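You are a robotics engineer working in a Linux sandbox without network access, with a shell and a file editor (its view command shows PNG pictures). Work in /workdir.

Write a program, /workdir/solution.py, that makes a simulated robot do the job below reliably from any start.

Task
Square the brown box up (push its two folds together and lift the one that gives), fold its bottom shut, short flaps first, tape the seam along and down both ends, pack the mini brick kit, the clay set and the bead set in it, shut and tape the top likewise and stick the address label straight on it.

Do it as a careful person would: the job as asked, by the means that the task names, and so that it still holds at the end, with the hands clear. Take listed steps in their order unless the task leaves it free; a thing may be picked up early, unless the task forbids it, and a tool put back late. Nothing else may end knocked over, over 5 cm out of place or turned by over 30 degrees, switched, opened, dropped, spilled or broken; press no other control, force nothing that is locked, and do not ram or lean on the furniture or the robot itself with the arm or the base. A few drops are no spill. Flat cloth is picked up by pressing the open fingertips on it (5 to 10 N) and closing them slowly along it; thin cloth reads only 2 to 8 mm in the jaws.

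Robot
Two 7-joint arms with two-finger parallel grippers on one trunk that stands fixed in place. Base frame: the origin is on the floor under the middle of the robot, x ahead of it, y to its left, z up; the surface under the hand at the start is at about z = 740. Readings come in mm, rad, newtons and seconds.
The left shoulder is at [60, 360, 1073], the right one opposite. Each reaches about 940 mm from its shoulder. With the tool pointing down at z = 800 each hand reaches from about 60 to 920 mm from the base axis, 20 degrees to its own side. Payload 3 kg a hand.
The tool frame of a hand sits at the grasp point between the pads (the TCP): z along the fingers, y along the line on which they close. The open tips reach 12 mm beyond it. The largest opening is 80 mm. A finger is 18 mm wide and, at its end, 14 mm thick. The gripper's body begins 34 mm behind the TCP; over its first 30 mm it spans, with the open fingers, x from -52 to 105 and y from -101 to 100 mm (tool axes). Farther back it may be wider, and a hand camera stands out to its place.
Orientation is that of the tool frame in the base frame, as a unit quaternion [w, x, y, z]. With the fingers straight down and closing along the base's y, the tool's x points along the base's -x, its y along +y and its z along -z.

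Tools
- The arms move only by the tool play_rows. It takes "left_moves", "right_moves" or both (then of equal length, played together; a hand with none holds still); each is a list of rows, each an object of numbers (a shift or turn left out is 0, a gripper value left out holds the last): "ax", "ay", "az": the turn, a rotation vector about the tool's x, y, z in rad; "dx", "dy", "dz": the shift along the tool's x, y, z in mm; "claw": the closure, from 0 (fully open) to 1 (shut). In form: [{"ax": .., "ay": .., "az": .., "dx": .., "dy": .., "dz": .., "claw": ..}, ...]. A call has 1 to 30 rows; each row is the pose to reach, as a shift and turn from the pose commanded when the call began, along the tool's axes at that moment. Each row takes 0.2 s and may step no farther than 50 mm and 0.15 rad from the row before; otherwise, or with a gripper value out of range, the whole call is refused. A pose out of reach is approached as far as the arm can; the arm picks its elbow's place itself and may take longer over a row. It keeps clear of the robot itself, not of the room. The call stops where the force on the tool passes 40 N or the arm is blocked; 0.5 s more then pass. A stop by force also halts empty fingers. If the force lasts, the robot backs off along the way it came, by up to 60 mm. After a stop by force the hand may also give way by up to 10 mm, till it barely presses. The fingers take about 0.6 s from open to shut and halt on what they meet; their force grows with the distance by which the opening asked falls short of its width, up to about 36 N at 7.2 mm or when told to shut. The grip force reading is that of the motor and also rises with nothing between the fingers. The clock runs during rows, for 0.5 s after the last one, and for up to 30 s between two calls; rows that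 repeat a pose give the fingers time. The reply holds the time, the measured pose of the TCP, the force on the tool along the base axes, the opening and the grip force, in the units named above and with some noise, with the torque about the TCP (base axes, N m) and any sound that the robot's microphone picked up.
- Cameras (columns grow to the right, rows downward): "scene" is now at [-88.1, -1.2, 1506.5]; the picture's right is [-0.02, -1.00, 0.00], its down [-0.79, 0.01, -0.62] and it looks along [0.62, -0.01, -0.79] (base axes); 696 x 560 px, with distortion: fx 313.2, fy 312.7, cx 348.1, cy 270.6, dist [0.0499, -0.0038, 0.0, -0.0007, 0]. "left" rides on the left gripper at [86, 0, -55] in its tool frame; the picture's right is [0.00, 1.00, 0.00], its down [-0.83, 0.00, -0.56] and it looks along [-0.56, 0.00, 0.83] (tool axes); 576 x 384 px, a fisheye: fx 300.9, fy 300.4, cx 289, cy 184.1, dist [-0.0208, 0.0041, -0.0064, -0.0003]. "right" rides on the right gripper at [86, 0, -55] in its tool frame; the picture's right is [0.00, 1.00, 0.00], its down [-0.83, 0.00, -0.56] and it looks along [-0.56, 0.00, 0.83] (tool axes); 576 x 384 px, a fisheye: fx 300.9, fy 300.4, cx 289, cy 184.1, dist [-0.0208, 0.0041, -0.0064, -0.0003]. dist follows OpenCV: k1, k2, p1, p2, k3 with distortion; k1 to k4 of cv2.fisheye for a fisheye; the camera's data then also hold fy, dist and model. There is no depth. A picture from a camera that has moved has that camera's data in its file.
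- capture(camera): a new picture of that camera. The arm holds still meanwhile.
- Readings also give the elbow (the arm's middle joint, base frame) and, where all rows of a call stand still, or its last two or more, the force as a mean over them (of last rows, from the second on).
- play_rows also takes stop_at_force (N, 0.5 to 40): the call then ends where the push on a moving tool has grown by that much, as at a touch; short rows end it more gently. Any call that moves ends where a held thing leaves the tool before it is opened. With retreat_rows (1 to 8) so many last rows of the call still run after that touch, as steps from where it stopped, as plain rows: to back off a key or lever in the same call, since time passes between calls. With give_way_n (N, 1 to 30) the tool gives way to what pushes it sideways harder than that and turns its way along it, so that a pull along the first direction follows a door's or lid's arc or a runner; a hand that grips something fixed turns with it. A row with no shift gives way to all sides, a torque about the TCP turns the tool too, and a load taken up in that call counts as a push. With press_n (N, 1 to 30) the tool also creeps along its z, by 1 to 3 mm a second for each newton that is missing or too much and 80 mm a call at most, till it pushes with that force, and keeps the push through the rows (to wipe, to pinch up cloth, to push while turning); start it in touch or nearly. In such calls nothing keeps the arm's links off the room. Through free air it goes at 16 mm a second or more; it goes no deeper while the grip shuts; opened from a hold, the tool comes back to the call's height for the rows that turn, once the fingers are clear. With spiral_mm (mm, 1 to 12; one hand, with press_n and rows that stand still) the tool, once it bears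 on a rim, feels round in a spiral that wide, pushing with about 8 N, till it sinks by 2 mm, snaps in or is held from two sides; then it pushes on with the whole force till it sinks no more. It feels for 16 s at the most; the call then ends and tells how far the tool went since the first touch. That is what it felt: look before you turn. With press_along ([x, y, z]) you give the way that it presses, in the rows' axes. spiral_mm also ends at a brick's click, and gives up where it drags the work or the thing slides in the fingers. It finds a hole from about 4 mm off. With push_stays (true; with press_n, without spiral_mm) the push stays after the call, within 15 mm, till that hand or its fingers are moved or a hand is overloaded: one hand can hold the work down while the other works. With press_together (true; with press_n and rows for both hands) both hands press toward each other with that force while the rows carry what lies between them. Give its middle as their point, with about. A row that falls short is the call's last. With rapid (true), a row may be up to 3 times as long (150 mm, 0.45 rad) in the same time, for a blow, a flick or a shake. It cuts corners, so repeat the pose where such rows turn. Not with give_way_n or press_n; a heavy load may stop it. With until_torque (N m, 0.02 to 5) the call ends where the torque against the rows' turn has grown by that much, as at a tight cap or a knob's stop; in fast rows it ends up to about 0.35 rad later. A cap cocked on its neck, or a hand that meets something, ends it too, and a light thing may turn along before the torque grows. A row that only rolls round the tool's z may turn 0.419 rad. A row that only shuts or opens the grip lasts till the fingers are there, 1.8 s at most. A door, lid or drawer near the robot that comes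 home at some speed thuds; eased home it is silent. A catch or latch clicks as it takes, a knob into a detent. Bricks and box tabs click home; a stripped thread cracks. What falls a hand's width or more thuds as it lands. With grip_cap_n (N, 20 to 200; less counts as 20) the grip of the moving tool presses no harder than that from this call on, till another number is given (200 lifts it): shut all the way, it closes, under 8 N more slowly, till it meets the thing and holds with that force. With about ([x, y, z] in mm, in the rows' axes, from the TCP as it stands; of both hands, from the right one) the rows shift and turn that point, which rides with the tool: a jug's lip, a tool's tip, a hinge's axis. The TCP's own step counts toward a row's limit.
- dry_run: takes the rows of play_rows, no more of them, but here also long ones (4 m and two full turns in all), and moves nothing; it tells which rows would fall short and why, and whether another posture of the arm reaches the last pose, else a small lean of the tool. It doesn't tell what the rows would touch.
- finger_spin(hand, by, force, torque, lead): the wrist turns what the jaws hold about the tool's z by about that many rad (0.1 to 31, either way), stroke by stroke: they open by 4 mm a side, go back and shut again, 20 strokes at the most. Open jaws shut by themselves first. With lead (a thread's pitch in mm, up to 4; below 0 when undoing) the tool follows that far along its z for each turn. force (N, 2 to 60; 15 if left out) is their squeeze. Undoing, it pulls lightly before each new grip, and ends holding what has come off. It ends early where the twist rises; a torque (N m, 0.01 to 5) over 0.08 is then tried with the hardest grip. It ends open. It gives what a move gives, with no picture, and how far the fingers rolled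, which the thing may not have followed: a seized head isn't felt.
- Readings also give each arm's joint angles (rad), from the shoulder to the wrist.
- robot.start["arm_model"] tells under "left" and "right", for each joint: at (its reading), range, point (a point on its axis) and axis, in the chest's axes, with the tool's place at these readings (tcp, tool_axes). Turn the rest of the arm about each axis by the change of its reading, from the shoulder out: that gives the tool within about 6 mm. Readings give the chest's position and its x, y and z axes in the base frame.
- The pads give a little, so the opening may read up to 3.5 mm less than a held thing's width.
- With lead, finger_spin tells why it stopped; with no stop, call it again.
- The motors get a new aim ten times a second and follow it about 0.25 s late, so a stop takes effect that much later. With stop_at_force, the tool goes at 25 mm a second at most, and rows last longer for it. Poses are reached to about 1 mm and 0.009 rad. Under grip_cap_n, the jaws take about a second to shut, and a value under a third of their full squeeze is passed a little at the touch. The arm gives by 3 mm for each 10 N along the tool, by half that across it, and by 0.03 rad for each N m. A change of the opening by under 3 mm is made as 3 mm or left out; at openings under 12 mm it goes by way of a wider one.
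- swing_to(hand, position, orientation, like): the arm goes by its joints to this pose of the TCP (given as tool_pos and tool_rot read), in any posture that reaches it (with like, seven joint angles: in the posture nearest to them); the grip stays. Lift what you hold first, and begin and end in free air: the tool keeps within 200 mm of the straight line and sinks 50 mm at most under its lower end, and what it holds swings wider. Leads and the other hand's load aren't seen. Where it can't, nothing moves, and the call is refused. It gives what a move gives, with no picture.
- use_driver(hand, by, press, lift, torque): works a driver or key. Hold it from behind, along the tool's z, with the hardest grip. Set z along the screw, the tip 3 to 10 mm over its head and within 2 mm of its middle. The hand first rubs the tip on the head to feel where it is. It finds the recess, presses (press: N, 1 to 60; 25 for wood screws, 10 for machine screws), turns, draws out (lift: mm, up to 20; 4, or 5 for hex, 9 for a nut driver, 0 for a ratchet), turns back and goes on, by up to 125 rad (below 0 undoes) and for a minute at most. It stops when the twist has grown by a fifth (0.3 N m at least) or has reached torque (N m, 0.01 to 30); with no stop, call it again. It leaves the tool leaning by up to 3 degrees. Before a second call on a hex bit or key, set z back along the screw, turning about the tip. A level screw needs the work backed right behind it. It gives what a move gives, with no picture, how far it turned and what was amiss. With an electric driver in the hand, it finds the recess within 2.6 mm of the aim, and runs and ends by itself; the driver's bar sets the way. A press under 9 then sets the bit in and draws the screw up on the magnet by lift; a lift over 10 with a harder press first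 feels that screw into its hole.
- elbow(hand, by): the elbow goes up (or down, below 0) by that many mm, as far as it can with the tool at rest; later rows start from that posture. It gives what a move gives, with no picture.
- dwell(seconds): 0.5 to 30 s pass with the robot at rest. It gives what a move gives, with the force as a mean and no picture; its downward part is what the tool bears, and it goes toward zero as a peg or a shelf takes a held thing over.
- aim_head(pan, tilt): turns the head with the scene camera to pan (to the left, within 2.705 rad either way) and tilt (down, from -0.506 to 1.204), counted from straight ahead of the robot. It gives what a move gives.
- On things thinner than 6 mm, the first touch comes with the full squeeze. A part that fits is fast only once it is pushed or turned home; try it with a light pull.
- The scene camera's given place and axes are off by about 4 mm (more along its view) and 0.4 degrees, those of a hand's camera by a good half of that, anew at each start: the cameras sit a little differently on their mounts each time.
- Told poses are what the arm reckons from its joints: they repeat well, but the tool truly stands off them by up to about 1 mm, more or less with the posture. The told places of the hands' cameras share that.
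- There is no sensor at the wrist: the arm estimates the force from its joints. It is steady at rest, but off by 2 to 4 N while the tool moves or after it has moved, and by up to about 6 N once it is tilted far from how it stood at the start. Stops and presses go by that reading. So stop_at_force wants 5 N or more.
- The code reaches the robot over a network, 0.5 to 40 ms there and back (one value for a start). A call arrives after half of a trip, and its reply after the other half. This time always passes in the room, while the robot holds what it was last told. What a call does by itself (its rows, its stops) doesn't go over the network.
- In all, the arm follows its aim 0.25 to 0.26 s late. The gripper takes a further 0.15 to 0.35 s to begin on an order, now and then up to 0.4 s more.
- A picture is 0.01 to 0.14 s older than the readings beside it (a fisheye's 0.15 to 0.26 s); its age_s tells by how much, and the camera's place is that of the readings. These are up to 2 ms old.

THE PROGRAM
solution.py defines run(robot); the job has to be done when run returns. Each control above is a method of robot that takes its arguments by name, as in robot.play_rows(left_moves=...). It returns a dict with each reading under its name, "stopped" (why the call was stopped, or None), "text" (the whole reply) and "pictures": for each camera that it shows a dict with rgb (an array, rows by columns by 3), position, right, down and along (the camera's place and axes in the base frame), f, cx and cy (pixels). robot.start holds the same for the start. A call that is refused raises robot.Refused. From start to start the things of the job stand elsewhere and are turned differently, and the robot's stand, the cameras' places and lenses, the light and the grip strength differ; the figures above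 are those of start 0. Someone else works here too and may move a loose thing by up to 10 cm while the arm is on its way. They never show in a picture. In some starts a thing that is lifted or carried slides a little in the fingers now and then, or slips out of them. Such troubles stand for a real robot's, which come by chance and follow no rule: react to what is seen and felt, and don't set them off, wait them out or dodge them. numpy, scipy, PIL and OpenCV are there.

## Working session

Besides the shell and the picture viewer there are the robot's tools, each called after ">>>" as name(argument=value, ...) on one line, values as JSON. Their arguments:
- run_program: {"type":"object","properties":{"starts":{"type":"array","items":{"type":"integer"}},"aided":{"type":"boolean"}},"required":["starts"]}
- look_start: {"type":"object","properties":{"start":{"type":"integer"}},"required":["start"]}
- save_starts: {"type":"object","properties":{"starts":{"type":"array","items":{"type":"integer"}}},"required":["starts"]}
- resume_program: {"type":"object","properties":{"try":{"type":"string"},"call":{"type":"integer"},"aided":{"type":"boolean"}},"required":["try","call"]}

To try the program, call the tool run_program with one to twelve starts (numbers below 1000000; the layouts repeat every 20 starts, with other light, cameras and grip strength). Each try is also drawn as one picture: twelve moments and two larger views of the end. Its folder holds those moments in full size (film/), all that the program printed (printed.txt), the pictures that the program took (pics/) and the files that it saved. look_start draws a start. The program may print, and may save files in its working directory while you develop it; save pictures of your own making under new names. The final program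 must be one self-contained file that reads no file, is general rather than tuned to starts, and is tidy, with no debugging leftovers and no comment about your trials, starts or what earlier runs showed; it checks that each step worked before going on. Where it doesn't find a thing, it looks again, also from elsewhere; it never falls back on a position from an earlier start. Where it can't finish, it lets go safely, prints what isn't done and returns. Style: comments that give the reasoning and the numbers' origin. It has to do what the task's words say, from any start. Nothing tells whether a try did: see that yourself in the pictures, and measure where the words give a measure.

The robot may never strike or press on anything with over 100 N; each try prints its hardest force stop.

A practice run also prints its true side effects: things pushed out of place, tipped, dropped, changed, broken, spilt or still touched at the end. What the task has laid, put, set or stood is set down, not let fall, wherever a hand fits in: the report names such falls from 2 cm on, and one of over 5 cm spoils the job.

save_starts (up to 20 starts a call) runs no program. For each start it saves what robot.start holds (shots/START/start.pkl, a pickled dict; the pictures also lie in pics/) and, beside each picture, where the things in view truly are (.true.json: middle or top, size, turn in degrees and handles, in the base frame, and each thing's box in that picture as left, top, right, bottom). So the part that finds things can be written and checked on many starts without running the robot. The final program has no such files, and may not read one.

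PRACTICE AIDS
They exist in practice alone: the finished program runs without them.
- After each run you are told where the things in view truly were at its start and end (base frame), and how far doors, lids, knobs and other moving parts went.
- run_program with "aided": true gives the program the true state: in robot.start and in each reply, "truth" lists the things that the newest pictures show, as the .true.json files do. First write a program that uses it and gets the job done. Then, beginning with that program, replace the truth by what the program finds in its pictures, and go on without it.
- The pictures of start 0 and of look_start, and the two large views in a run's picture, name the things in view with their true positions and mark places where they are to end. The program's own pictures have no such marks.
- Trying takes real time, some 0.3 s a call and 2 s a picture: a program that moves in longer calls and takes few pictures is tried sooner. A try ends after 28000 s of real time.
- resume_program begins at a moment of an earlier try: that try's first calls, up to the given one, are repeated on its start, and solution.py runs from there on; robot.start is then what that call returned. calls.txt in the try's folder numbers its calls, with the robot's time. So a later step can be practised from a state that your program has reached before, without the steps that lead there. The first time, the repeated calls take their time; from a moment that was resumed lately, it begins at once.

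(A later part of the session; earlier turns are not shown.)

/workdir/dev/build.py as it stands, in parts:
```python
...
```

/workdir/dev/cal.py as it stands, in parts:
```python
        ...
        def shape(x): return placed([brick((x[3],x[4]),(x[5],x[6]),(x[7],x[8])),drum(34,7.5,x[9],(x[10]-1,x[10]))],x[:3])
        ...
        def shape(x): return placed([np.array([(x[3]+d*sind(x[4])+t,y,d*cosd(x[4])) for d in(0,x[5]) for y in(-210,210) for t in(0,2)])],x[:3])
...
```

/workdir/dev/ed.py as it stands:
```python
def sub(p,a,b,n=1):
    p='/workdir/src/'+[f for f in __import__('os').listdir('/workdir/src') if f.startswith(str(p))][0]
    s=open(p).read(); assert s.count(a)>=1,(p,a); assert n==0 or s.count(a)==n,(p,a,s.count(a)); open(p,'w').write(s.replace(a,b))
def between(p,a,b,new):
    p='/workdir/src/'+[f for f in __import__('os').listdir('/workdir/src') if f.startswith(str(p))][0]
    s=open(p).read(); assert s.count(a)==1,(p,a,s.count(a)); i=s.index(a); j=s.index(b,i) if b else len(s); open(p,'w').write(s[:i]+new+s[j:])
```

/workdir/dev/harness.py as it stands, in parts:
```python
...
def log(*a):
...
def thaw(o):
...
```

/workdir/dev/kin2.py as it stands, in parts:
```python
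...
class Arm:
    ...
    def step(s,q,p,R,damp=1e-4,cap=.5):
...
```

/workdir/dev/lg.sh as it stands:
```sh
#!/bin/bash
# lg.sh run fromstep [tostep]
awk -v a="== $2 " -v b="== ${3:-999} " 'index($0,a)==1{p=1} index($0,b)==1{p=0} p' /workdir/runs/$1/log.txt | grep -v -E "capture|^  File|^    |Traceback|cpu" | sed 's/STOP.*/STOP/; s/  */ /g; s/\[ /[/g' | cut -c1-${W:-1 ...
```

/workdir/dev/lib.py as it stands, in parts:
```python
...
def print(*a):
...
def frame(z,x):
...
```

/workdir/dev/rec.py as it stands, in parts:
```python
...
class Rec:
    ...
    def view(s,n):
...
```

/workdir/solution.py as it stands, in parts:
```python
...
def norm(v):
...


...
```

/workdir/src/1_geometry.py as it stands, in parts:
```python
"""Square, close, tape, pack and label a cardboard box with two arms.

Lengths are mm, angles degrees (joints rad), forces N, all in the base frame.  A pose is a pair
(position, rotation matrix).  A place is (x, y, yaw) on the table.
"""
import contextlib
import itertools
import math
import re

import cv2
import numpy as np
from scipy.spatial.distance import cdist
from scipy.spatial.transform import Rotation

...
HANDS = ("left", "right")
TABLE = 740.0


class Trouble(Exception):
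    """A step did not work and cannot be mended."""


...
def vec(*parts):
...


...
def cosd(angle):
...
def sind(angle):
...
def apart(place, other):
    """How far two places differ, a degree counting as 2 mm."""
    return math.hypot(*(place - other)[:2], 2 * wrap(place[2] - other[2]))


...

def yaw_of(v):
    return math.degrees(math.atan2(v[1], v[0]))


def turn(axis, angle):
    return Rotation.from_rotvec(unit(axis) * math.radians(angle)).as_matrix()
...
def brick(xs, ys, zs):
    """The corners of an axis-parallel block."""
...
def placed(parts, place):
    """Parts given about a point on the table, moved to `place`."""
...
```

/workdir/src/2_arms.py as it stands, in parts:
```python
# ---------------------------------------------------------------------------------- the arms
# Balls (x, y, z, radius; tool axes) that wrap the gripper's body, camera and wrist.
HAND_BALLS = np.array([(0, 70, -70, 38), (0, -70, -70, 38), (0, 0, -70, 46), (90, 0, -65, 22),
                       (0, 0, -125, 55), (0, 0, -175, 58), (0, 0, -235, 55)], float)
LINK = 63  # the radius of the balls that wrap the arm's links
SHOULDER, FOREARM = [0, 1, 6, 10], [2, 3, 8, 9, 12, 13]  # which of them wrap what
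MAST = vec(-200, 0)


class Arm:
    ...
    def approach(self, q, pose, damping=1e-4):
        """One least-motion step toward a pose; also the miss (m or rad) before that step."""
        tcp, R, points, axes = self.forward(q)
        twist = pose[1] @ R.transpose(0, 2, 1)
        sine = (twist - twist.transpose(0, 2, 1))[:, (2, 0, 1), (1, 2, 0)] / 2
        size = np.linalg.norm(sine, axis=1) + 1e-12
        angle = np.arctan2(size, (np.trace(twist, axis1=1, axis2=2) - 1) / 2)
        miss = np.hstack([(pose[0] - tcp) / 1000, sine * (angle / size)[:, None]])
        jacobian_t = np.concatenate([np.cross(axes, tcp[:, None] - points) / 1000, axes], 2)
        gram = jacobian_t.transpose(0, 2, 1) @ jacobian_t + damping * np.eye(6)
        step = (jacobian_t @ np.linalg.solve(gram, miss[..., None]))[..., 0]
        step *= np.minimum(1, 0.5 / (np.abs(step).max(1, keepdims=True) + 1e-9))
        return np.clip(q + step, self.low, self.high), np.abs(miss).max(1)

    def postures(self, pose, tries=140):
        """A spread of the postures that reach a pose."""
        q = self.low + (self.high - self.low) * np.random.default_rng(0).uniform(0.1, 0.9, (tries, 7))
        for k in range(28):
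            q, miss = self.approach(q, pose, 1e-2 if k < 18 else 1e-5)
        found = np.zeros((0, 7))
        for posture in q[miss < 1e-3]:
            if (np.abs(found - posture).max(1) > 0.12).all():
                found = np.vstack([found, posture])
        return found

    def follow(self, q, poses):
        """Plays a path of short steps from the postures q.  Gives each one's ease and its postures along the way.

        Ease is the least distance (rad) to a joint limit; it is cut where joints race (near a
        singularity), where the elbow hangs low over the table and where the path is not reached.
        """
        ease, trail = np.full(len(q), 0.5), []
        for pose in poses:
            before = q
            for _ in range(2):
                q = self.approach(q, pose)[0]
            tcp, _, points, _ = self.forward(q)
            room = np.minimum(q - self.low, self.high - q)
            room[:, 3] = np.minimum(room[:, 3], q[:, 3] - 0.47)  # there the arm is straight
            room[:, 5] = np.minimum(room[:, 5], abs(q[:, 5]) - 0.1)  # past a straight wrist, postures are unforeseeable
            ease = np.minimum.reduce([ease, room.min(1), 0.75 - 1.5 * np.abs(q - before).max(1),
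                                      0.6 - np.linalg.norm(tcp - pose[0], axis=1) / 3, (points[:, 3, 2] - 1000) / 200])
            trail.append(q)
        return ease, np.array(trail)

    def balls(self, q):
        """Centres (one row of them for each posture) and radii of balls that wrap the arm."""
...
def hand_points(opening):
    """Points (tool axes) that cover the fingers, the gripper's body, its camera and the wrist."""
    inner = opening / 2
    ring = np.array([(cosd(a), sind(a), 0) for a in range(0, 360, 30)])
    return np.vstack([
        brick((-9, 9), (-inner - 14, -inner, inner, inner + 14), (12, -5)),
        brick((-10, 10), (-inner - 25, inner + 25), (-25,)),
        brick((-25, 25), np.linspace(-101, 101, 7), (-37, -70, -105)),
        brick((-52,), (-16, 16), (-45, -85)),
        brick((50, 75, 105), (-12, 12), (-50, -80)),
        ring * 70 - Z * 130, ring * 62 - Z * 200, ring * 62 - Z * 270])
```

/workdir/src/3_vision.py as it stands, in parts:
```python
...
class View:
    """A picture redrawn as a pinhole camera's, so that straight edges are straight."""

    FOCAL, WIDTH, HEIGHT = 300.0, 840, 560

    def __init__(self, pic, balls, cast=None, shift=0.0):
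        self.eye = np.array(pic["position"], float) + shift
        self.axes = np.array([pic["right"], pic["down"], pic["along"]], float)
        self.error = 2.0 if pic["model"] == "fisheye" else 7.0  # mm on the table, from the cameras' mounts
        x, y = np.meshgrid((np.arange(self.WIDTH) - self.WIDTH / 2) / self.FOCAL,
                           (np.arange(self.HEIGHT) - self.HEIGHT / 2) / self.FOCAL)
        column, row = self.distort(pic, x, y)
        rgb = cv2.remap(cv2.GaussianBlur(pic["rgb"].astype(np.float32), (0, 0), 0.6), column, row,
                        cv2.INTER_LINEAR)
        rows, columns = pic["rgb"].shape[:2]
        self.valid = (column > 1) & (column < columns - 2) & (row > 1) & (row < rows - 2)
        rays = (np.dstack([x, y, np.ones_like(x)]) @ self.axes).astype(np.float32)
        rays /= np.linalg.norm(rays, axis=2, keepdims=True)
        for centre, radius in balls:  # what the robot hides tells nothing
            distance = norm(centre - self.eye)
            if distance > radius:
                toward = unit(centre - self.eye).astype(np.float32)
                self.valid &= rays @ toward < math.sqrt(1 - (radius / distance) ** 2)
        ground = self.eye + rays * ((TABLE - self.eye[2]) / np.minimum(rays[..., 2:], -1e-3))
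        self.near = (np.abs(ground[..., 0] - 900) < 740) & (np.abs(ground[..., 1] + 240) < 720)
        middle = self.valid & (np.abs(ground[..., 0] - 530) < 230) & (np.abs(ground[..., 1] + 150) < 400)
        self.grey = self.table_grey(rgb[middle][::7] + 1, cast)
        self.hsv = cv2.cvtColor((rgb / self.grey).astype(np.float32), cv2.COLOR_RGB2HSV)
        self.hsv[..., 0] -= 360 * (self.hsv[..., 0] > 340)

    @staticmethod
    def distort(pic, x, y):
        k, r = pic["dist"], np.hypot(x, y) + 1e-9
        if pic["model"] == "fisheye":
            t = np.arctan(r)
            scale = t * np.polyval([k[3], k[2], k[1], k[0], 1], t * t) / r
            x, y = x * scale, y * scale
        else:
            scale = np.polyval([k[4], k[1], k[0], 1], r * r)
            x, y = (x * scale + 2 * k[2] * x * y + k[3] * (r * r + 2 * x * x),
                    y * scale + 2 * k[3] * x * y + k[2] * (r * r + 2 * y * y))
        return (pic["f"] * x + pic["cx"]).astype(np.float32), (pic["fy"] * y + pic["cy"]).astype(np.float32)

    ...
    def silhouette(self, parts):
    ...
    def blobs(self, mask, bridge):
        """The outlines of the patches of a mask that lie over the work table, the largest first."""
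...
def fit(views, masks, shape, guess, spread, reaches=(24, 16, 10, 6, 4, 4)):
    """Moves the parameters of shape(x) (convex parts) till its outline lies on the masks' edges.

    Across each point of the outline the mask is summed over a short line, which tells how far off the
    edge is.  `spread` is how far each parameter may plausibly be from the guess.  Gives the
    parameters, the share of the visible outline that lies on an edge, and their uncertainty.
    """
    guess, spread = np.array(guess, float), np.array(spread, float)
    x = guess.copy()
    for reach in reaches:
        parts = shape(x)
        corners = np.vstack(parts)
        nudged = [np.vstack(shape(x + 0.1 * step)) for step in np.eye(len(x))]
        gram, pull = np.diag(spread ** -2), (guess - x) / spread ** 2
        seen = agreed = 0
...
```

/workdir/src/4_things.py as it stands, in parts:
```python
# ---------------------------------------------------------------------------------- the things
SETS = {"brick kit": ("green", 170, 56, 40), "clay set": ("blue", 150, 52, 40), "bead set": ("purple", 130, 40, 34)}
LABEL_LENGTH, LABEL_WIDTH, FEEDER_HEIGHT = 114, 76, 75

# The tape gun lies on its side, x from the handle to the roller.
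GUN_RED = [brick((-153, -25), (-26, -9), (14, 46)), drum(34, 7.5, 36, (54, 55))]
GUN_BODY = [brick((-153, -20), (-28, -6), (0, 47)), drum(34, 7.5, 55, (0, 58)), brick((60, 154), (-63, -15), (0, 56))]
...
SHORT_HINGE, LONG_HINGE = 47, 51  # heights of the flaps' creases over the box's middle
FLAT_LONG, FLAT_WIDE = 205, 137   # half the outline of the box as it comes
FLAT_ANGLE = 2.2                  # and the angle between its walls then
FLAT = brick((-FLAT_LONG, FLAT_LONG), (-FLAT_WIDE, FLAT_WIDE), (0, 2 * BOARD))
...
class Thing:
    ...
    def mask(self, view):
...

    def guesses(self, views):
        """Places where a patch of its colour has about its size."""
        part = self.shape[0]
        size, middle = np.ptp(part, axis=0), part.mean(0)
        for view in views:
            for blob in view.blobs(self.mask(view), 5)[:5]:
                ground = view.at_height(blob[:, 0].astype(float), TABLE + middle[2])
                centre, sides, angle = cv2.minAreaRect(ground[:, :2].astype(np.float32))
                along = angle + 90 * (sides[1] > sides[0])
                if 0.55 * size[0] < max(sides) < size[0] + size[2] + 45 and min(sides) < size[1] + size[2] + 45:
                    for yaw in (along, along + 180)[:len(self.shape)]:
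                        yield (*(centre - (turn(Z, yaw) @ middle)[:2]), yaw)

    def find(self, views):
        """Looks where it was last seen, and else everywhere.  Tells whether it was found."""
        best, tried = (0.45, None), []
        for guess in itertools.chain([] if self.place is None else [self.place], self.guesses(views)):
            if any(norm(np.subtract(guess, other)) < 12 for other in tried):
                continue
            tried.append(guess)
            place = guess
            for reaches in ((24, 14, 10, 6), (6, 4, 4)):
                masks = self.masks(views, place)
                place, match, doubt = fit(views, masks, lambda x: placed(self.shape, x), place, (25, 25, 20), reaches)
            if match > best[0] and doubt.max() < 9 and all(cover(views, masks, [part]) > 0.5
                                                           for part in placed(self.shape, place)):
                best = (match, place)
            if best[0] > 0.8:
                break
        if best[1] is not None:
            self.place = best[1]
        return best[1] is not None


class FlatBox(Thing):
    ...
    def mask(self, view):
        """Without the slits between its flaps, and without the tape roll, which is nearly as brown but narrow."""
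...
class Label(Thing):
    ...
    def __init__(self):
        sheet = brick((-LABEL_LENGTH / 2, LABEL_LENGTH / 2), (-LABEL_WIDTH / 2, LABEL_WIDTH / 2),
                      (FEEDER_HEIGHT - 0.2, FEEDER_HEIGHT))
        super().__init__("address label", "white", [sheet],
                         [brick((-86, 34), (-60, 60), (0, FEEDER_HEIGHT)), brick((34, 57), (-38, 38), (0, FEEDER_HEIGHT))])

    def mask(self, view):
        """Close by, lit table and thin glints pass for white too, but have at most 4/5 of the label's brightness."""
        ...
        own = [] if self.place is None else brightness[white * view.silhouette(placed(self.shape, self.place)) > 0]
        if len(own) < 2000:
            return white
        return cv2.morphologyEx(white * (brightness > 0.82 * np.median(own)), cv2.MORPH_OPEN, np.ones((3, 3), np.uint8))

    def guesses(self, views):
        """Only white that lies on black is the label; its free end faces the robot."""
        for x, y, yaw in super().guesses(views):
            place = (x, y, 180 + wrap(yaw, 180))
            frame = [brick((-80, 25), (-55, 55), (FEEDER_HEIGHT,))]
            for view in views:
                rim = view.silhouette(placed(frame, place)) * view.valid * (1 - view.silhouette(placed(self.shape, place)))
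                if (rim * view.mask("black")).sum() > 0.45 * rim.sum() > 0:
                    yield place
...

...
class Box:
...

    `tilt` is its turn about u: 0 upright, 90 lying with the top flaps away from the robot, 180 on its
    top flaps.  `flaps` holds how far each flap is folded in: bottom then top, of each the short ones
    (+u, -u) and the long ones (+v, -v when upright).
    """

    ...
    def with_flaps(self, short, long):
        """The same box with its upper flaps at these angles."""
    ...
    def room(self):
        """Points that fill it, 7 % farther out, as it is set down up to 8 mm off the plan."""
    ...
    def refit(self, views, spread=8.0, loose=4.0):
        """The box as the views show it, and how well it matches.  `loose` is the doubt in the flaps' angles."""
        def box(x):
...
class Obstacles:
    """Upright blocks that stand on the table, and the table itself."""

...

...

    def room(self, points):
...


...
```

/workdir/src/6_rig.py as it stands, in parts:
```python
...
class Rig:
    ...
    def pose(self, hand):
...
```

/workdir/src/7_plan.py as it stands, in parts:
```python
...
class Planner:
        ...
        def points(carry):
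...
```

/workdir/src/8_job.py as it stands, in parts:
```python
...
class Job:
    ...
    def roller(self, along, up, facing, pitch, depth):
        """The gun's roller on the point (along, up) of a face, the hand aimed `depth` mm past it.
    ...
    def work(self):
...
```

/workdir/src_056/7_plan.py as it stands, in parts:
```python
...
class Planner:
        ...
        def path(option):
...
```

View /workdir/runs/060_start86/film.png

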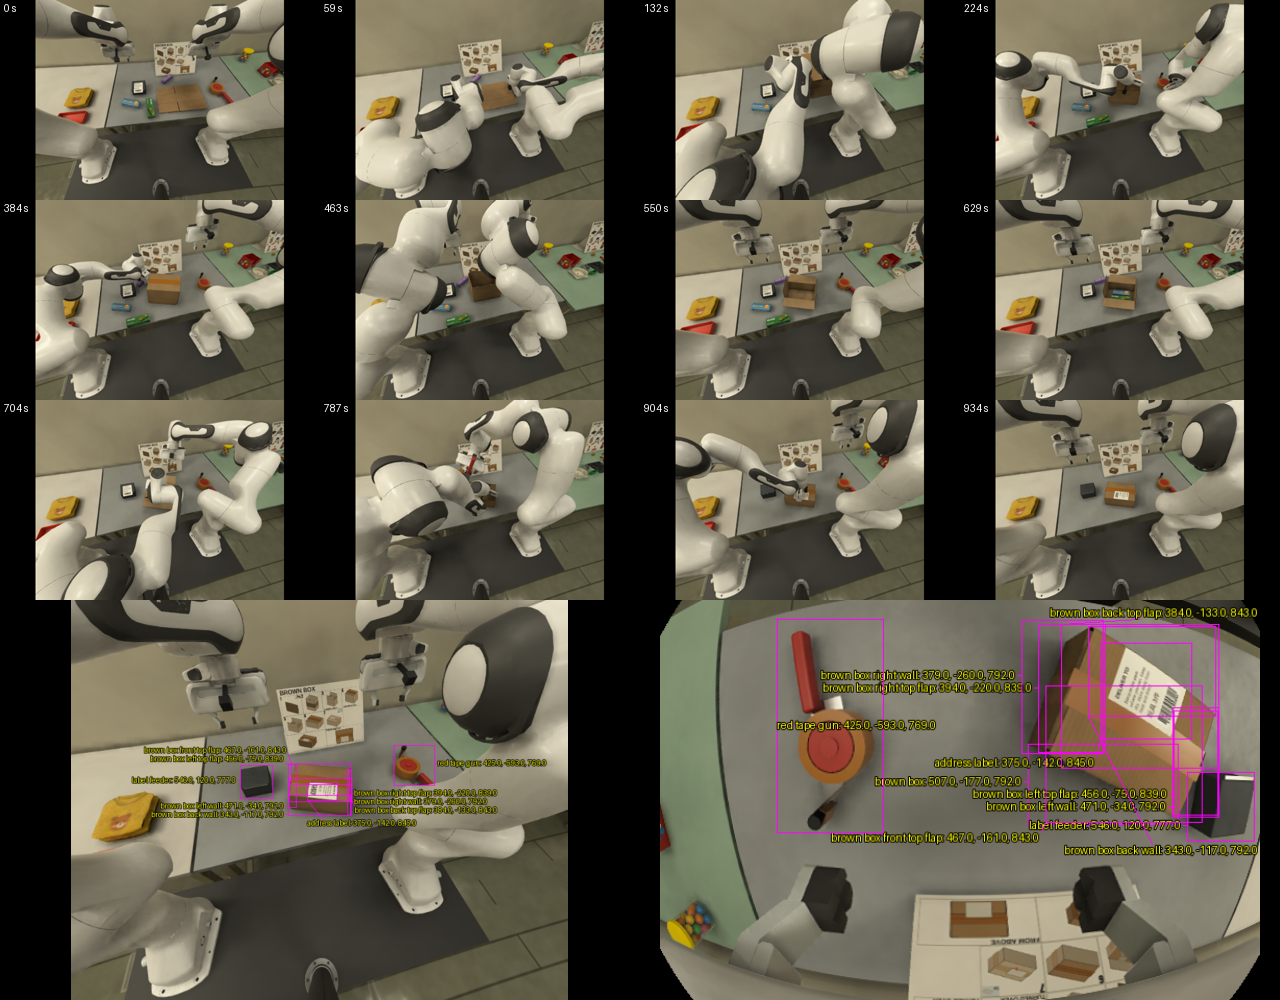

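```bash
cd /workdir; for r in 060_start84 060_start86 060_start82 060_start74 060_start78; do W=210 dev/lg.sh $r 5 6 | grep -E "fold_short_flaps L|refit" | cut -c1-190;  W=210 dev/lg.sh $r 20 21 | grep -E "fold_short_flaps L|refit"| cut -c1-190 | tail -n +2; echo; done; awk 'length>120' src/*.py | wc -l; python -m pyflakes --version; python -m pycodestyle --version
```

```text
 refit [454.9 -181.3 66.6] -> [457.5 -179.6 67.9] skew -0.9 flaps [3. 2. 2. -1. -0. 2. 5. 1.] match 0.88 true [460. -180. 876. -113. 90.]
 #103 109s fold_short_flaps L[528 -12 991] F[-1 2 0] w79.6 R[381 -351 990] F[1 -1 0] w80.1 box[379 -148 876] y-112 w90 b3,0,0,0 t-0,0,0,0 
 #104 115s fold_short_flaps L[514 -43 902] F[-3 -4 5] w80.1 R[394 -320 902] F[1 3 4] w80.1 T[0.3 0.3 0.1] box[379 -148 876] y-112 w89 b163,166,0,0 t-0,0,0,1 
 #106 120s fold_short_flaps L[511 -52 996] F[0 1 -2] w79.7 R[399 -310 995] F[-1 -1 0] w80.1 box[379 -148 876] y-112 w89 b93,95,0,0 t-0,-0,0,1 
 refit [454. -145.8 67.6] -> [452.2 -144. 67.2] skew 2.3 flaps [90. 91. 87. 86. 1. -2. -80. -78.] match 0.69 true [456.5 -146. 792. -112. 90. ]
 #450 528s fold_short_flaps L[524 24 906] F[0 1 2] w79.9 R[383 -317 906] F[0 0 1] w80.1 box[538 -176 792] y-112 w88 b90,90,90,90 t2,1,-82,-80 
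 #451 532s fold_short_flaps L[508 -18 839] F[0 -4 8] w80.1 T[-0.4 0.2 0.2] R[401 -275 838] F[3 4 8] w80.1 box[538 -176 792] y-112 w88 b90,90,90,90 t119,124,-82,-80 
 #453 536s fold_short_flaps L[508 -16 912] F[0 2 -1] w80.1 R[400 -276 912] F[1 -1 0] w80.1 box[538 -176 792] y-112 w88 b90,90,90,90 t66,69,-82,-80 

 refit [436.6 -181.2 67.9] -> [434.4 -178.7 69. ] skew 0.2 flaps [1. 2. 3. -2. 1. 1. 4. 2.] match 0.83 true [439.5 -179.5 876. -112. 90. ]
 #131 156s fold_short_flaps L[506 -10 990] F[-1 1 2] w79.9 R[367 -352 990] F[-1 -1 0] w79.6 box[359 -147 876] y-112 w90 b3,0,0,0 t-0,0,0,0 
 #132 162s fold_short_flaps L[494 -41 903] F[-1 -6 5] w79.9 R[379 -322 901] F[1 3 4] w79.9 box[359 -148 876] y-112 w89 b162,168,0,0 t-0,0,0,1 
 #134 167s fold_short_flaps L[489 -51 996] F[0 0 2] w79.9 R[383 -312 995] F[0 0 -3] w79.6 box[358 -148 876] y-112 w89 b92,96,0,0 t-0,0,0,1 
 refit [420.7 -152.4 68.5] -> [415.6 -147.2 65.9] skew 2.8 flaps [90. 90. 89. 88. 1. -2. -82. -80.] match 0.77 true [423.5 -149. 792. -112. 90. ]
 #546 673s fold_short_flaps L[489 20 907] F[-2 1 3] w79.9 R[353 -324 907] F[0 0 0] w79.9 box[505 -179 792] y-112 w88 b90,90,90,90 t4,-0,-82,-81 
 #547 678s fold_short_flaps L[472 -24 839] F[-1 -4 6] w79.9 R[371 -283 839] F[-2 3 10] w79.9 T[0.5 -0.2 0.1] box[505 -179 792] y-112 w88 b90,90,90,90 t116,126,-82,-81 
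 #549 682s fold_short_flaps L[473 -21 912] F[0 1 1] w79.9 R[370 -283 912] F[-1 0 -1] w79.9 box[505 -179 792] y-112 w88 b90,90,90,90 t64,71,-82,-81 

 refit [439.5 -178. 67.7] -> [441.5 -179.9 67.7] skew -0.0 flaps [2. 1. 1. -0. 0. 1. 3. 3.] match 0.89 true [439.5 -179. 876. -112. 90. ]
 #155 180s fold_short_flaps L[510 -7 990] F[1 0 1] w80.0 R[369 -349 990] F[0 0 1] w80.0 box[359 -146 876] y-112 w90 b0,2,0,0 t0,-0,0,0 
 #156 186s fold_short_flaps L[497 -38 902] F[-2 -3 4] w80.0 R[382 -318 902] F[1 5 4] w80.0 box[359 -146 876] y-112 w90 b165,164,0,0 t-0,-0,0,0 
 #158 191s fold_short_flaps L[493 -48 996] F[-1 -1 0] w80.0 R[386 -308 995] F[0 0 -1] w80.0 box[359 -145 876] y-112 w90 b94,94,0,0 t-0,-0,0,0 
 refit [426.7 -149.9 68.3] -> [427.7 -151.3 67.8] skew 1.5 flaps [85. 83. 78. 80. 2. 1. -81. -83.] match 0.84 true [426. -151. 792. -112. 90.]
 #579 710s fold_short_flaps L[495 22 906] F[0 -1 1] w80.0 R[358 -322 907] F[0 -1 0] w80.0 box[507 -182 792] y-112 w89 b90,90,90,90 t1,2,-82,-81 
 #580 714s fold_short_flaps L[479 -21 839] F[0 -5 9] w80.0 R[376 -280 838] F[-1 2 7] w80.0 box[507 -182 792] y-112 w89 b90,90,90,90 t123,122,-82,-81 
 #582 719s fold_short_flaps L[479 -19 911] F[1 0 1] w80.0 R[375 -281 912] F[0 0 -1] w80.0 box[507 -182 792] y-112 w89 b90,90,90,90 t69,68,-82,-81 

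 refit [436.2 -178.3 67.6] -> [437. -178.6 67.5] skew -0.8 flaps [1. 1. -0. 1. 0. 1. 4. 1.] match 0.84 true [436.5 -179. 876. -112. 90. ]
 #108 124s fold_short_flaps L[507 -6 990] F[-1 0 1] w79.9 R[366 -349 990] F[-1 1 2] w79.9 box[356 -147 876] y-112 w90 b2,2,0,0 t-0,0,2,0 
 #109 130s fold_short_flaps L[494 -39 902] F[-2 -3 6] w79.9 R[378 -318 902] F[2 4 7] w79.9 box[356 -146 876] y-112 w89 b164,165,0,0 t-0,0,1,0 
 #111 135s fold_short_flaps L[490 -48 995] F[-1 1 -1] w79.9 R[382 -309 995] F[-2 2 0] w79.9 box[356 -145 876] y-112 w89 b93,94,0,0 t-0,0,1,0 
 refit [427.9 -146.2 68.3] -> [428.5 -146.6 67.8] skew 2.3 flaps [89. 88. 80. 79. 0. 2. -84. -83.] match 0.87 true [427.5 -147.5 792. -112. 90. ]
 #450 563s fold_short_flaps L[496 25 907] F[0 0 1] w79.9 R[360 -319 907] F[1 1 2] w79.5 box[509 -178 792] y-112 w89 b90,90,90,90 t1,2,-82,-82 
 #451 568s fold_short_flaps L[479 -18 839] F[-2 -4 7] w79.9 R[377 -276 838] F[0 3 7] w79.9 box[509 -178 792] y-112 w89 b90,90,90,90 t119,122,-82,-82 
 #453 572s fold_short_flaps L[480 -15 912] F[-1 1 0] w79.9 R[376 -277 912] F[-1 -2 1] w79.5 box[509 -178 792] y-112 w89 b90,90,90,90 t66,68,-82,-82 

 refit [450.6 -210.7 67.8] -> [451. -212. 67.8] skew 0.1 flaps [0. -1. -0. -1. -0. -0. 4. -1.] match 0.85 true [450.5 -209. 876. -112. 90. ]
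 #126 142s fold_short_flaps L[521 -40 990] F[-2 -2 -1] w80.1 R[381 -382 990] F[0 -1 0] w79.6 box[370 -177 876] y-112 w90 b2,1,0,0 t0,-0,-0,0 
 #127 148s fold_short_flaps L[508 -71 902] F[-3 -3 4] w80.1 R[394 -352 902] F[2 4 3] w80.1 box[370 -177 876] y-112 w90 b163,166,0,0 t-0,-0,-0,0 
 #129 153s fold_short_flaps L[504 -80 995] F[0 -2 -3] w80.1 R[397 -342 995] F[0 0 0] w79.6 box[370 -177 876] y-112 w90 b93,95,0,0 t-0,-0,-0,0 
 refit [454.4 -239.4 53.3] -> [452.9 -239. 53.3] skew 1.3 flaps [88. 88. 91. 77. 1. 1. -82. -86.] match 0.89 true [454. -236. 792. -127. 90.]
 #463 582s fold_short_flaps L[564 -92 907] F[-2 0 0] w79.9 R[344 -387 907] F[0 -1 0] w80.1 box[525 -286 792] y-127 w89 b90,90,90,90 t3,1,-84,-81 
 #464 587s fold_short_flaps L[538 -129 840] F[-2 -3 6] w80.1 R[372 -352 838] F[3 1 9] w80.1 T[0.4 -0.2 -0.2] box[525 -287 792] y-127 w88 b90,90,90,90 t116,124,-84,-81 
 #466 591s fold_short_flaps L[539 -126 912] F[-2 -2 -1] w80.1 R[371 -352 912] F[2 0 -2] w80.1 T[0.3 0.2 -0.3] box[524 -287 792] y-127 w89 b90,90,90,90 t65,69,-84,-81 
32
python3.13: No module named pyflakes
python3.13: No module named pycodestyle
```

```bash
cd /workdir; cat > /tmp/disc.py <<'E'
exec(open('/workdir/dev/rec.py').read())
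import re as _re
rows={}
for d in sorted(glob.glob('/workdir/runs/05[78]_*')+glob.glob('/workdir/runs/060_*'))[int(sys.argv[1])::2]:
    run=os.path.basename(d); R=Rec(run)
    steps=[(int(m[2]),int(m[1])) for m in _re.finditer(r'== (\d+) \w+ \(call (\d+)',open(d+'/log.txt').read())]
    done=set()
    for a in R.R:
        if a[0]=='refit' and len(a[2])==3 and a[3][:1]==(8,):
            k=[s for c,s in steps if c<a[2][0]][-1]
            if k in done or k not in (4,6,15,17,20,21): continue
            done.add(k); b=thaw(a[1]); views=[R.view(n) for n in a[2]]
            f=b.flaps[b.upper]; s,l=f[:2].mean(),f[2:].mean()
            if k==4: alt=b.with_flaps(95,l)
            if k==6 or k==21: alt=b.with_flaps(0,l)
            if k==20: alt=b.with_flaps(67,l)
            if k==15: alt=b.with_flaps(0,-87)
            if k==17: alt=b.with_flaps(0,0)
            if k==4 and b.tilt!=180: continue
            print(k,run,round(b.refit(views,8,5.)[1],2),round(alt.refit(views,8,5.)[1],2),flush=True)
    R.cache.clear()
E
(OMP_NUM_THREADS=1 python /tmp/disc.py 0 > /tmp/d0.txt & OMP_NUM_THREADS=1 python /tmp/disc.py 1 > /tmp/d1.txt; wait); cat /tmp/d0.txt /tmp/d1.txt | awk '{d=$3-$4; n[$1]++; s[$1]+=d; if(!($1 in m)||d<m[$1])m[$1]=d; if(!($1 in lo)||$3<lo[$1])lo[$1]=$3} END{for(k in n)print k,n[k],s[k]/n[k],m[k],lo[k]}'; cat /tmp/d0.txt /tmp/d1.txt | awk '$3-$4<0.06'
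```

```text
4 12 0.1225 0.07 0.79
6 12 0.00416667 -0.04 0.77
15 12 0.373333 0.33 0.85
17 12 0.279167 0.23 0.79
20 12 0.13 0.05 0.8
21 12 0.1725 0.14 0.78
6 060_start72 0.77 0.75
6 060_start76 0.85 0.88
6 060_start80 0.88 0.84
6 060_start82 0.88 0.87
20 060_start84 0.8 0.75
6 060_start86 0.85 0.89
6 060_start74 0.9 0.89
6 060_start78 0.9 0.88
6 060_start81 0.85 0.84
6 060_start83 0.83 0.85
6 060_start85 0.89 0.91
6 060_start87 0.85 0.87
```

```bash
cd /workdir; cp -r src src_060; python dev/build.py final; cat > dev/lint.py <<'E'
import ast,collections
s=open('/workdir/solution.py').read(); t=ast.parse(s)
used=collections.Counter(); 
for n in ast.walk(t):
    if isinstance(n,ast.Name) and isinstance(n.ctx,ast.Load): used[n.id]+=1
    if isinstance(n,ast.Attribute) and isinstance(n.ctx,ast.Load): used[n.attr]+=1
for n in ast.walk(t):
    if isinstance(n,(ast.FunctionDef,ast.ClassDef)) and not used[n.name] and n.name not in('run','__init__'): print('unused def',n.name)
    if isinstance(n,ast.Attribute) and isinstance(n.ctx,ast.Store) and not used[n.attr]: print('unused attr',n.attr)
    if isinstance(n,ast.Name) and isinstance(n.ctx,ast.Store) and not used[n.id] and n.id!='_': print('unused name',n.id)
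    if isinstance(n,ast.FunctionDef):
        loads={m.id for m in ast.walk(n) if isinstance(m,ast.Name) and isinstance(m.ctx,ast.Load)}
        for m in ast.walk(n):
            if isinstance(m,ast.Name) and isinstance(m.ctx,ast.Store) and m.id not in loads and m.id!='_': print('unused local',n.name,m.id)
        for a in n.args.args:
            if a.arg not in loads and a.arg!='self': print('unused arg',n.name,a.arg)
nodoc=[n.name for n in ast.walk(t) if isinstance(n,(ast.FunctionDef,ast.ClassDef)) and not ast.get_docstring(n) and n.end_lineno-n.lineno>6]
print('no doc',nodoc)
print('long',[i+1 for i,l in enumerate(s.splitlines()) if len(l)>120],len(s.splitlines()))
E
python dev/lint.py; awk 'length>120{print FILENAME":"FNR": "$0}' src/*.py
python - <<'E'
import re,glob,numpy as np
v=[]
for f in glob.glob('/workdir/runs/05[5-8]_*/log.txt')+glob.glob('/workdir/runs/060_*/log.txt'):
    L=[l for l in open(f) if 'fold_short_flaps L' in l]
    for i in range(0,len(L)-2,3):
        F=[np.array([[float(x) for x in m.split()] for m in re.findall(r'F\[([^\]]*)\]',l)]) for l in L[i:i+3]]
        if F[1].shape==F[2].shape==(2,3): v+=list(np.linalg.norm(F[1]-F[2],axis=1))
v=np.sort(v); print(len(v),v[:10].round(1),v.mean())
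E
```

```text
09:25:49
unused def yaw_of
no doc ['__init__', '__init__', 'distort', '__init__', '__init__', '__init__', 'pack_set', 'fold_long_flaps', 'finish_tape', 'stick_label', 'check_label', 'work', 'roomy']
long [223, 541, 557, 571, 682, 825, 925, 926, 1005, 1019, 1187, 1258, 1263, 1284, 1299, 1460, 1488, 1493, 1494, 1521, 1539, 1584, 1791, 1905, 1924, 1929, 2009, 2154, 2232, 2254, 2312, 2343] 2384
src/2_arms.py:100:         """Like ease, but from things on the table.  The wrist stands 88 mm off the hand's axis, as low as the flaps' tops."""
src/4_things.py:105:                          [brick((-86, 34), (-60, 60), (0, FEEDER_HEIGHT)), brick((34, 57), (-38, 38), (0, FEEDER_HEIGHT))])
src/4_things.py:121:                 rim = view.silhouette(placed(frame, place)) * view.valid * (1 - view.silhouette(placed(self.shape, place)))
src/4_things.py:135:         board = np.array([(up * sind(27) + t, y, up * cosd(27)) for up in (0, 297) for y in (-210, 210) for t in (0, 2)])
src/4_things.py:246:         rows = [(*thing.place, *part.min(0), *part.max(0), part.shape[0] > 8) for thing in things for part in thing.body]
src/5_paths.py:109:         self.lift = TABLE + 255  # turning, the flaps' corners sweep a circle of 163 mm, which has to pass over the feeder
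src/5_paths.py:209:     radius = np.interp(angle, (-108, -30, 0, 45, 90), (96, 86, 80, 84, 93))  # the first finger stays 12 mm inside the edge
src/5_paths.py:210:     return put(crease + across * radius + normal * (BOARD / 2 + 9 * abs(x @ normal)), np.column_stack([x, y, z]), 12 * Z)
src/5_paths.py:289:     """A hand over its grasp on a set, but 25 mm along it, which brings the set's near end well into the camera's picture."""
src/5_paths.py:303:     headroom = others.room(filling(placed(thing.shape, place), 15) * (1, 1, 0) + Z * (TABLE + 85))  # a flap may overhang it
src/6_rig.py:80:         reach = position - R[:, 2] * 250 - self.arms[hand].points[1]  # from the shoulder to the wrist, 740 mm at the most
src/6_rig.py:151:         """The hands whose arms the robot itself foresees getting stuck on these paths, which the model here can miss."""
src/6_rig.py:156:         text = self.robot.dry_run(**{hand + "_moves": self.rows(hand, poses[1:31]) for hand, poses in steps.items()})["text"]
src/6_rig.py:177:             ease, postures = next((option for option in self.choices(paths, above, staying) if untried(option[1])), (-1, {}))
src/6_rig.py:192:                     stuck = {hand: self.joints(hand) for hand in self.jams({hand: ahead[hand] for hand in (*above, *staying)})
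src/7_plan.py:93:         """What the hands, the gun and the box pass through meanwhile; the top's long flaps are bent out and right down."""
src/7_plan.py:121:             return np.vstack([self.carry_points(carry), self.work_points(carry.goal), sweep(both(back(carry).arrive()), 30)])
src/7_plan.py:126:         carries = (Carry(box, box.moved(place, 180), roll) for place in self.work_places(box, 180) for roll in (-25, -10))
src/7_plan.py:127:         return self.pick(carries, points, lambda carry: [both(back(carry).arrive()), carry.whole(), *self.work_stages(carry.goal)])
src/7_plan.py:154:         carries = (Carry(box, box.moved(place), roll) for place in self.work_places(box, box.tilt) for roll in (0, 20, -20))
src/7_plan.py:172:         for shift in sorted(itertools.product(range(-240, 241, 20), range(-240, 241, 20), (0, -30, 30, -60, 60, 90)), key=norm):
src/7_plan.py:217:         """How a hand can bear on a set all the way to `goal`: (hand, along, orientation).  Leaning, it reaches farther."""
src/8_job.py:200:         rig.feel(lambda height: {hand: shifted(pose, Z * height)}, lambda: rig.force(hand)[2], 5, (13, 10, 7, 4, 2, 0, -2, -4))
src/8_job.py:314:             overlap = rig.feel(lambda overlap: hands(FLAT_ANGLE, overlap), lambda: self.squeeze(u), 8, np.arange(-2, 21, 3.0))
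src/8_job.py:333:         sunk = rig.feel(lambda sunk: {"right": overfold(box, sunk)[0]}, lambda: rig.force("right")[2], 8, np.arange(-4, 19, 2.0))
src/8_job.py:338:             while rig.force("right")[2] > 17 and norm(slid) < 60:  # a box that slides instead of shearing stays too high
src/8_job.py:418:             boxes = [self.box.moved(self.box.place + (goal.place - self.box.place) * share) for share in np.linspace(0, 1, 5)]
src/8_job.py:563:         """Force and torque on the gun hand, each in units of its reading's scatter (1.3 N, 0.12 N m), and its opening."""
src/8_job.py:641:             self.touch = self.roll([(HALF_LONG, up, LAST_PITCH) for up in np.linspace(-20, -LEG, 4)], 180, touch + 1, force)
src/8_job.py:663:             self.take_gun(lambda: alone("right", gun_way(self.box, self.gun.place) + gun_way(self.box, self.gun_home)[::-1]))
src/8_job.py:721:                           + [on_label(box, end, along, height) for height in (8, 4, 2, 0, -depth / 2, -depth, -depth)]}, 12)
src/8_job.py:752:         """Puts back what a hand holds, while the other keeps still; then lifts the hands off the work and opens them."""
222 [4.2 4.4 4.4 4.6 4.6 4.6 4.6 4.6 5.  5. ] 7.856335199181109
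```

```bash
cd /workdir; cp /tmp/all.txt /tmp/all_before.txt; PYTHONPATH=dev python - <<'E'
from ed import *
# ---------------- 1
between(1,'"""Square, close, tape','import contextlib','''"""Square, close, tape, pack and label a cardboard box with two arms.

The flat box is pushed open between the hands and stood on its top flaps, so that its bottom can be folded and
taped from above.  It is then turned upright, packed, shut and taped in the same way, and labelled.

Things are found by colour and measured by fitting their known shapes to the outlines in the pictures.  Where on
the table each stage is done is planned from the room there and from the arms' kinematics.  Every contact is felt
for in small steps, and the tape is followed by its sounds.  `Job`, at the end, holds the steps in their order.

Lengths are mm, angles degrees (joints rad), forces N, all in the base frame.  A pose is a pair (position, rotation
matrix).  A place is (x, y, yaw) on the table.  The robot's figures come from its data sheet, the things' sizes are
measured on them, and the offsets in the paths follow from these two.
"""
''')
sub(1,'TABLE = 740.0\n','TABLE = 740.0  # its stated height; contacts that need it to the millimetre are felt for\n')
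sub(1,'''    """A step did not work and cannot be mended."""''','''    """A step did not work."""''')
sub(1,'''def yaw_of(v):
    return math.degrees(math.atan2(v[1], v[0]))


''','')
sub(1,'''    """How far two places differ, a degree counting as 2 mm."""''','''    """How far two places differ.  A degree counts as 2 mm, which is how far it moves the box's ends."""''')
# ---------------- 2
sub(2,'''# Balls (x, y, z, radius; tool axes) that wrap the gripper's body, camera and wrist.
''','''# Balls (x, y, z, radius; tool axes) that wrap the gripper's body (202 mm wide), its camera and the wrist.
''')
sub(2,'''LINK = 63  # the radius of the balls that wrap the arm's links
''','''LINK = 63  # the radius of the balls that wrap the arm's links: that of the joints' housings
''')
sub(2,'MAST = vec(-200, 0)\n','MAST = vec(-200, 0)  # the post that carries the head, behind the arms\n')
sub(2,'''        """One least-motion step toward a pose; also the miss (m or rad) before that step."""''','''        """One least-motion step toward a pose (damped least squares); also the miss (m or rad) before that step."""''')
sub(2,'''        """A spread of the postures that reach a pose."""''','''        """A spread of the postures that reach a pose, from random beginnings."""''')
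sub(2,'''        Ease is the least distance (rad) to a joint limit; it is cut where joints race (near a
        singularity), where the elbow hangs low over the table and where the path is not reached.
''','''        Ease is the least distance (rad) to a joint limit, 0.5 at the most.  It also falls to 0 where a joint races
        (0.5 rad in a step, near a singularity), where the path is missed by 2 mm, and where the elbow sinks to
        z = 1000, the height of the standing box.
''')
sub(2,'''            ease = np.minimum.reduce([ease, room.min(1), 0.75 - 1.5 * np.abs(q - before).max(1),
                                      0.6 - np.linalg.norm(tcp - pose[0], axis=1) / 3, (points[:, 3, 2] - 1000) / 200])
''','''            racing, miss = np.abs(q - before).max(1), np.linalg.norm(tcp - pose[0], axis=1)
            ease = np.minimum.reduce([ease, room.min(1), 0.75 - 1.5 * racing, 0.6 - miss / 3,
                                      (points[:, 3, 2] - 1000) / 200])
''')
sub(2,'''        """Like ease, but from things on the table.  The wrist stands 88 mm off the hand's axis, as low as the flaps' tops."""
        centres = self.balls(trail.reshape(-1, 7))[0][:, FOREARM]
        return (obstacles.distances(centres.reshape(-1, 3)).reshape(*trail.shape[:2], -1).min((0, 2)) - LINK - 6) / 40
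''','''        """Like ease, but from things on the table: the wrist, 88 mm off the hand's axis, comes down to the flaps."""
        centres = self.balls(trail.reshape(-1, 7))[0][:, FOREARM]
        distances = obstacles.distances(centres.reshape(-1, 3)).reshape(*trail.shape[:2], -1)
        return (distances.min((0, 2)) - LINK - 6) / 40
''')
sub(2,'''    """Points (tool axes) that cover the fingers, the gripper's body, its camera and the wrist."""''','''    """Points (tool axes) that cover the fingers (18 by 14 mm), the gripper's body, its camera and the wrist."""''')
# ---------------- 3
sub(3,'''    FOCAL, WIDTH, HEIGHT = 300.0, 840, 560

    def __init__(self, pic, balls, cast=None, shift=0.0):
''','''    FOCAL, WIDTH, HEIGHT = 300.0, 840, 560  # the cameras' own resolution in the middle, and room for their rims

    def __init__(self, pic, balls, cast=None, shift=0.0):
        """`balls` wrap the robot, `cast` is this camera's grey if known, `shift` corrects its told place."""
''')
sub(3,'''        self.error = 2.0 if pic["model"] == "fisheye" else 7.0  # mm on the table, from the cameras' mounts
''','''        self.error = 2.0 if pic["model"] == "fisheye" else 7.0  # mm; the scene camera's is 4 mm and 0.4 degrees
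''')
sub(3,'''        self.near = (np.abs(ground[..., 0] - 900) < 740) & (np.abs(ground[..., 1] + 240) < 720)
''','''        # Things are looked for around the arms' reach (farther ahead, as tall ones seem to lie beyond their feet),
        # and the grey is taken from the table right before the robot.
        self.near = (np.abs(ground[..., 0] - 900) < 740) & (np.abs(ground[..., 1] + 240) < 720)
''')
sub(3,'''    def distort(pic, x, y):
''','''    def distort(pic, x, y):
        """The picture's pixel for each ray, by OpenCV's two lens models."""
''')
sub(3,'''    Across each point of the outline the mask is summed over a short line, which tells how far off the
    edge is.  `spread` is how far each parameter may plausibly be from the guess.  Gives the
    parameters, the share of the visible outline that lies on an edge, and their uncertainty.
''','''    Across each point of the outline the mask is summed over a short line, which tells how far off the edge
    is; the lines get shorter round by round (`reaches`).  `spread` is how far each parameter may plausibly be from
    the guess.  Gives the parameters, the share of the visible outline that lies on an edge, and their uncertainty.
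''')
# ---------------- 4
sub(4,'''SETS = {"brick kit"''','''# The sets in the order of packing: colour, length, width, height.
SETS = {"brick kit"''')
sub(4,'''# The tape gun lies on its side, x from the handle to the roller.
''','''# The tape gun lies on its side, x from the handle to the roller.  Its handle and its roll's hub are red.
''')
sub(4,'''FLAT_LONG, FLAT_WIDE = 205, 137   # half the outline of the box as it comes
''','''FLAT_LONG, FLAT_WIDE = 205, 137   # half the outline of the box as it comes: two walls, of 240 and 170 mm inside
''')
sub(4,'''        """Places where a patch of its colour has about its size."""''','''        """Places where a patch of its colour has about its size.  Seen aslant, its height adds to that."""''')
sub(4,'''        """Looks where it was last seen, and else everywhere.  Tells whether it was found."""''','''        """Looks where it was last seen, and else everywhere.  Tells whether it was found.

        It counts as found where about half its outline lies on edges and half of each part on its colour.
        """''')
sub(4,'''        super().__init__("address label", "white", [sheet],
                         [brick((-86, 34), (-60, 60), (0, FEEDER_HEIGHT)), brick((34, 57), (-38, 38), (0, FEEDER_HEIGHT))])
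''','''        feeder = brick((-86, 34), (-60, 60), (0, FEEDER_HEIGHT))
        overhang = brick((34, LABEL_LENGTH / 2), (-LABEL_WIDTH / 2, LABEL_WIDTH / 2), (0, FEEDER_HEIGHT))
        super().__init__("address label", "white", [sheet], [feeder, overhang])
''')
sub(4,'''        if len(own) < 2000:
            return white
        return cv2.morphologyEx(white * (brightness > 0.82 * np.median(own)), cv2.MORPH_OPEN, np.ones((3, 3), np.uint8))
''','''        if len(own) < 2000:  # pixels; from the travelling height it has about 1000
            return white
        white *= brightness > 0.82 * np.median(own)
        return cv2.morphologyEx(white, cv2.MORPH_OPEN, np.ones((3, 3), np.uint8))
''')
sub(4,'''            frame = [brick((-80, 25), (-55, 55), (FEEDER_HEIGHT,))]
            for view in views:
                rim = view.silhouette(placed(frame, place)) * view.valid * (1 - view.silhouette(placed(self.shape, place)))
''','''            top = placed([brick((-80, 25), (-55, 55), (FEEDER_HEIGHT,))], place)
            for view in views:
                rim = view.silhouette(top) * view.valid * (1 - view.silhouette(placed(self.shape, place)))
''')
sub(4,'''        board = np.array([(up * sind(27) + t, y, up * cosd(27)) for up in (0, 297) for y in (-210, 210) for t in (0, 2)])
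''','''        board = brick((0, 2), (-210, 210), (0, 297)) @ np.array([X, Y, X * sind(27) + Z * cosd(27)])
''')
sub(4,'''    def guesses(self, views):
        for view in views:
            for blob in view.blobs(view.mask("white"), 7)[:4]:''','''    def guesses(self, views):
        """A white patch behind the work whose foot is about as wide as the board."""
        for view in views:
            for blob in view.blobs(view.mask("white"), 7)[:4]:''')
sub(4,'''        rows = [(*thing.place, *part.min(0), *part.max(0), part.shape[0] > 8) for thing in things for part in thing.body]
        rows = np.array(rows, float).reshape(-1, 10)
        self.origin, self.cos, self.sin = rows[:, :2], np.cos(np.radians(rows[:, 2])), np.sin(np.radians(rows[:, 2]))
''','''        rows = [(*thing.place, *part.min(0), *part.max(0), len(part) > 8) for thing in things for part in thing.body]
        rows = np.array(rows, float).reshape(-1, 10)
        self.origin, self.cos, self.sin = rows[:, :2], np.cos(np.radians(rows[:, 2])), np.sin(np.radians(rows[:, 2]))
''')
sub(4,'''    """Upright blocks that stand on the table, and the table itself."""''','''    """Upright blocks that stand on the table."""''')
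sub(4,'''    `tilt` is its turn about u: 0 upright, 90 lying with the top flaps away from the robot, 180 on its
    top flaps.  `flaps` holds how far each flap is folded in: bottom then top, of each the short ones
    (+u, -u) and the long ones (+v, -v when upright).
''','''    `tilt` is its turn about u: 0 upright, 90 lying with the top flaps away from the robot, 180 on its top flaps.
    `flaps` holds how far each flap is folded in: bottom then top, of each the short ones (+u, -u) and the long ones
    (+v, -v when upright).  `skew` is how far its walls are off square.
''')
E
grep -n "def sub" -A14 dev/ed.py
```

```text
1:def sub(p,a,b,n=1):
2-    p='/workdir/src/'+[f for f in __import__('os').listdir('/workdir/src') if f.startswith(str(p))][0]
3-    s=open(p).read(); assert s.count(a)>=1,(p,a); assert n==0 or s.count(a)==n,(p,a,s.count(a)); open(p,'w').write(s.replace(a,b))
4-def between(p,a,b,new):
5-    p='/workdir/src/'+[f for f in __import__('os').listdir('/workdir/src') if f.startswith(str(p))][0]
6-    s=open(p).read(); assert s.count(a)==1,(p,a,s.count(a)); i=s.index(a); j=s.index(b,i) if b else len(s); open(p,'w').write(s[:i]+new+s[j:])
```

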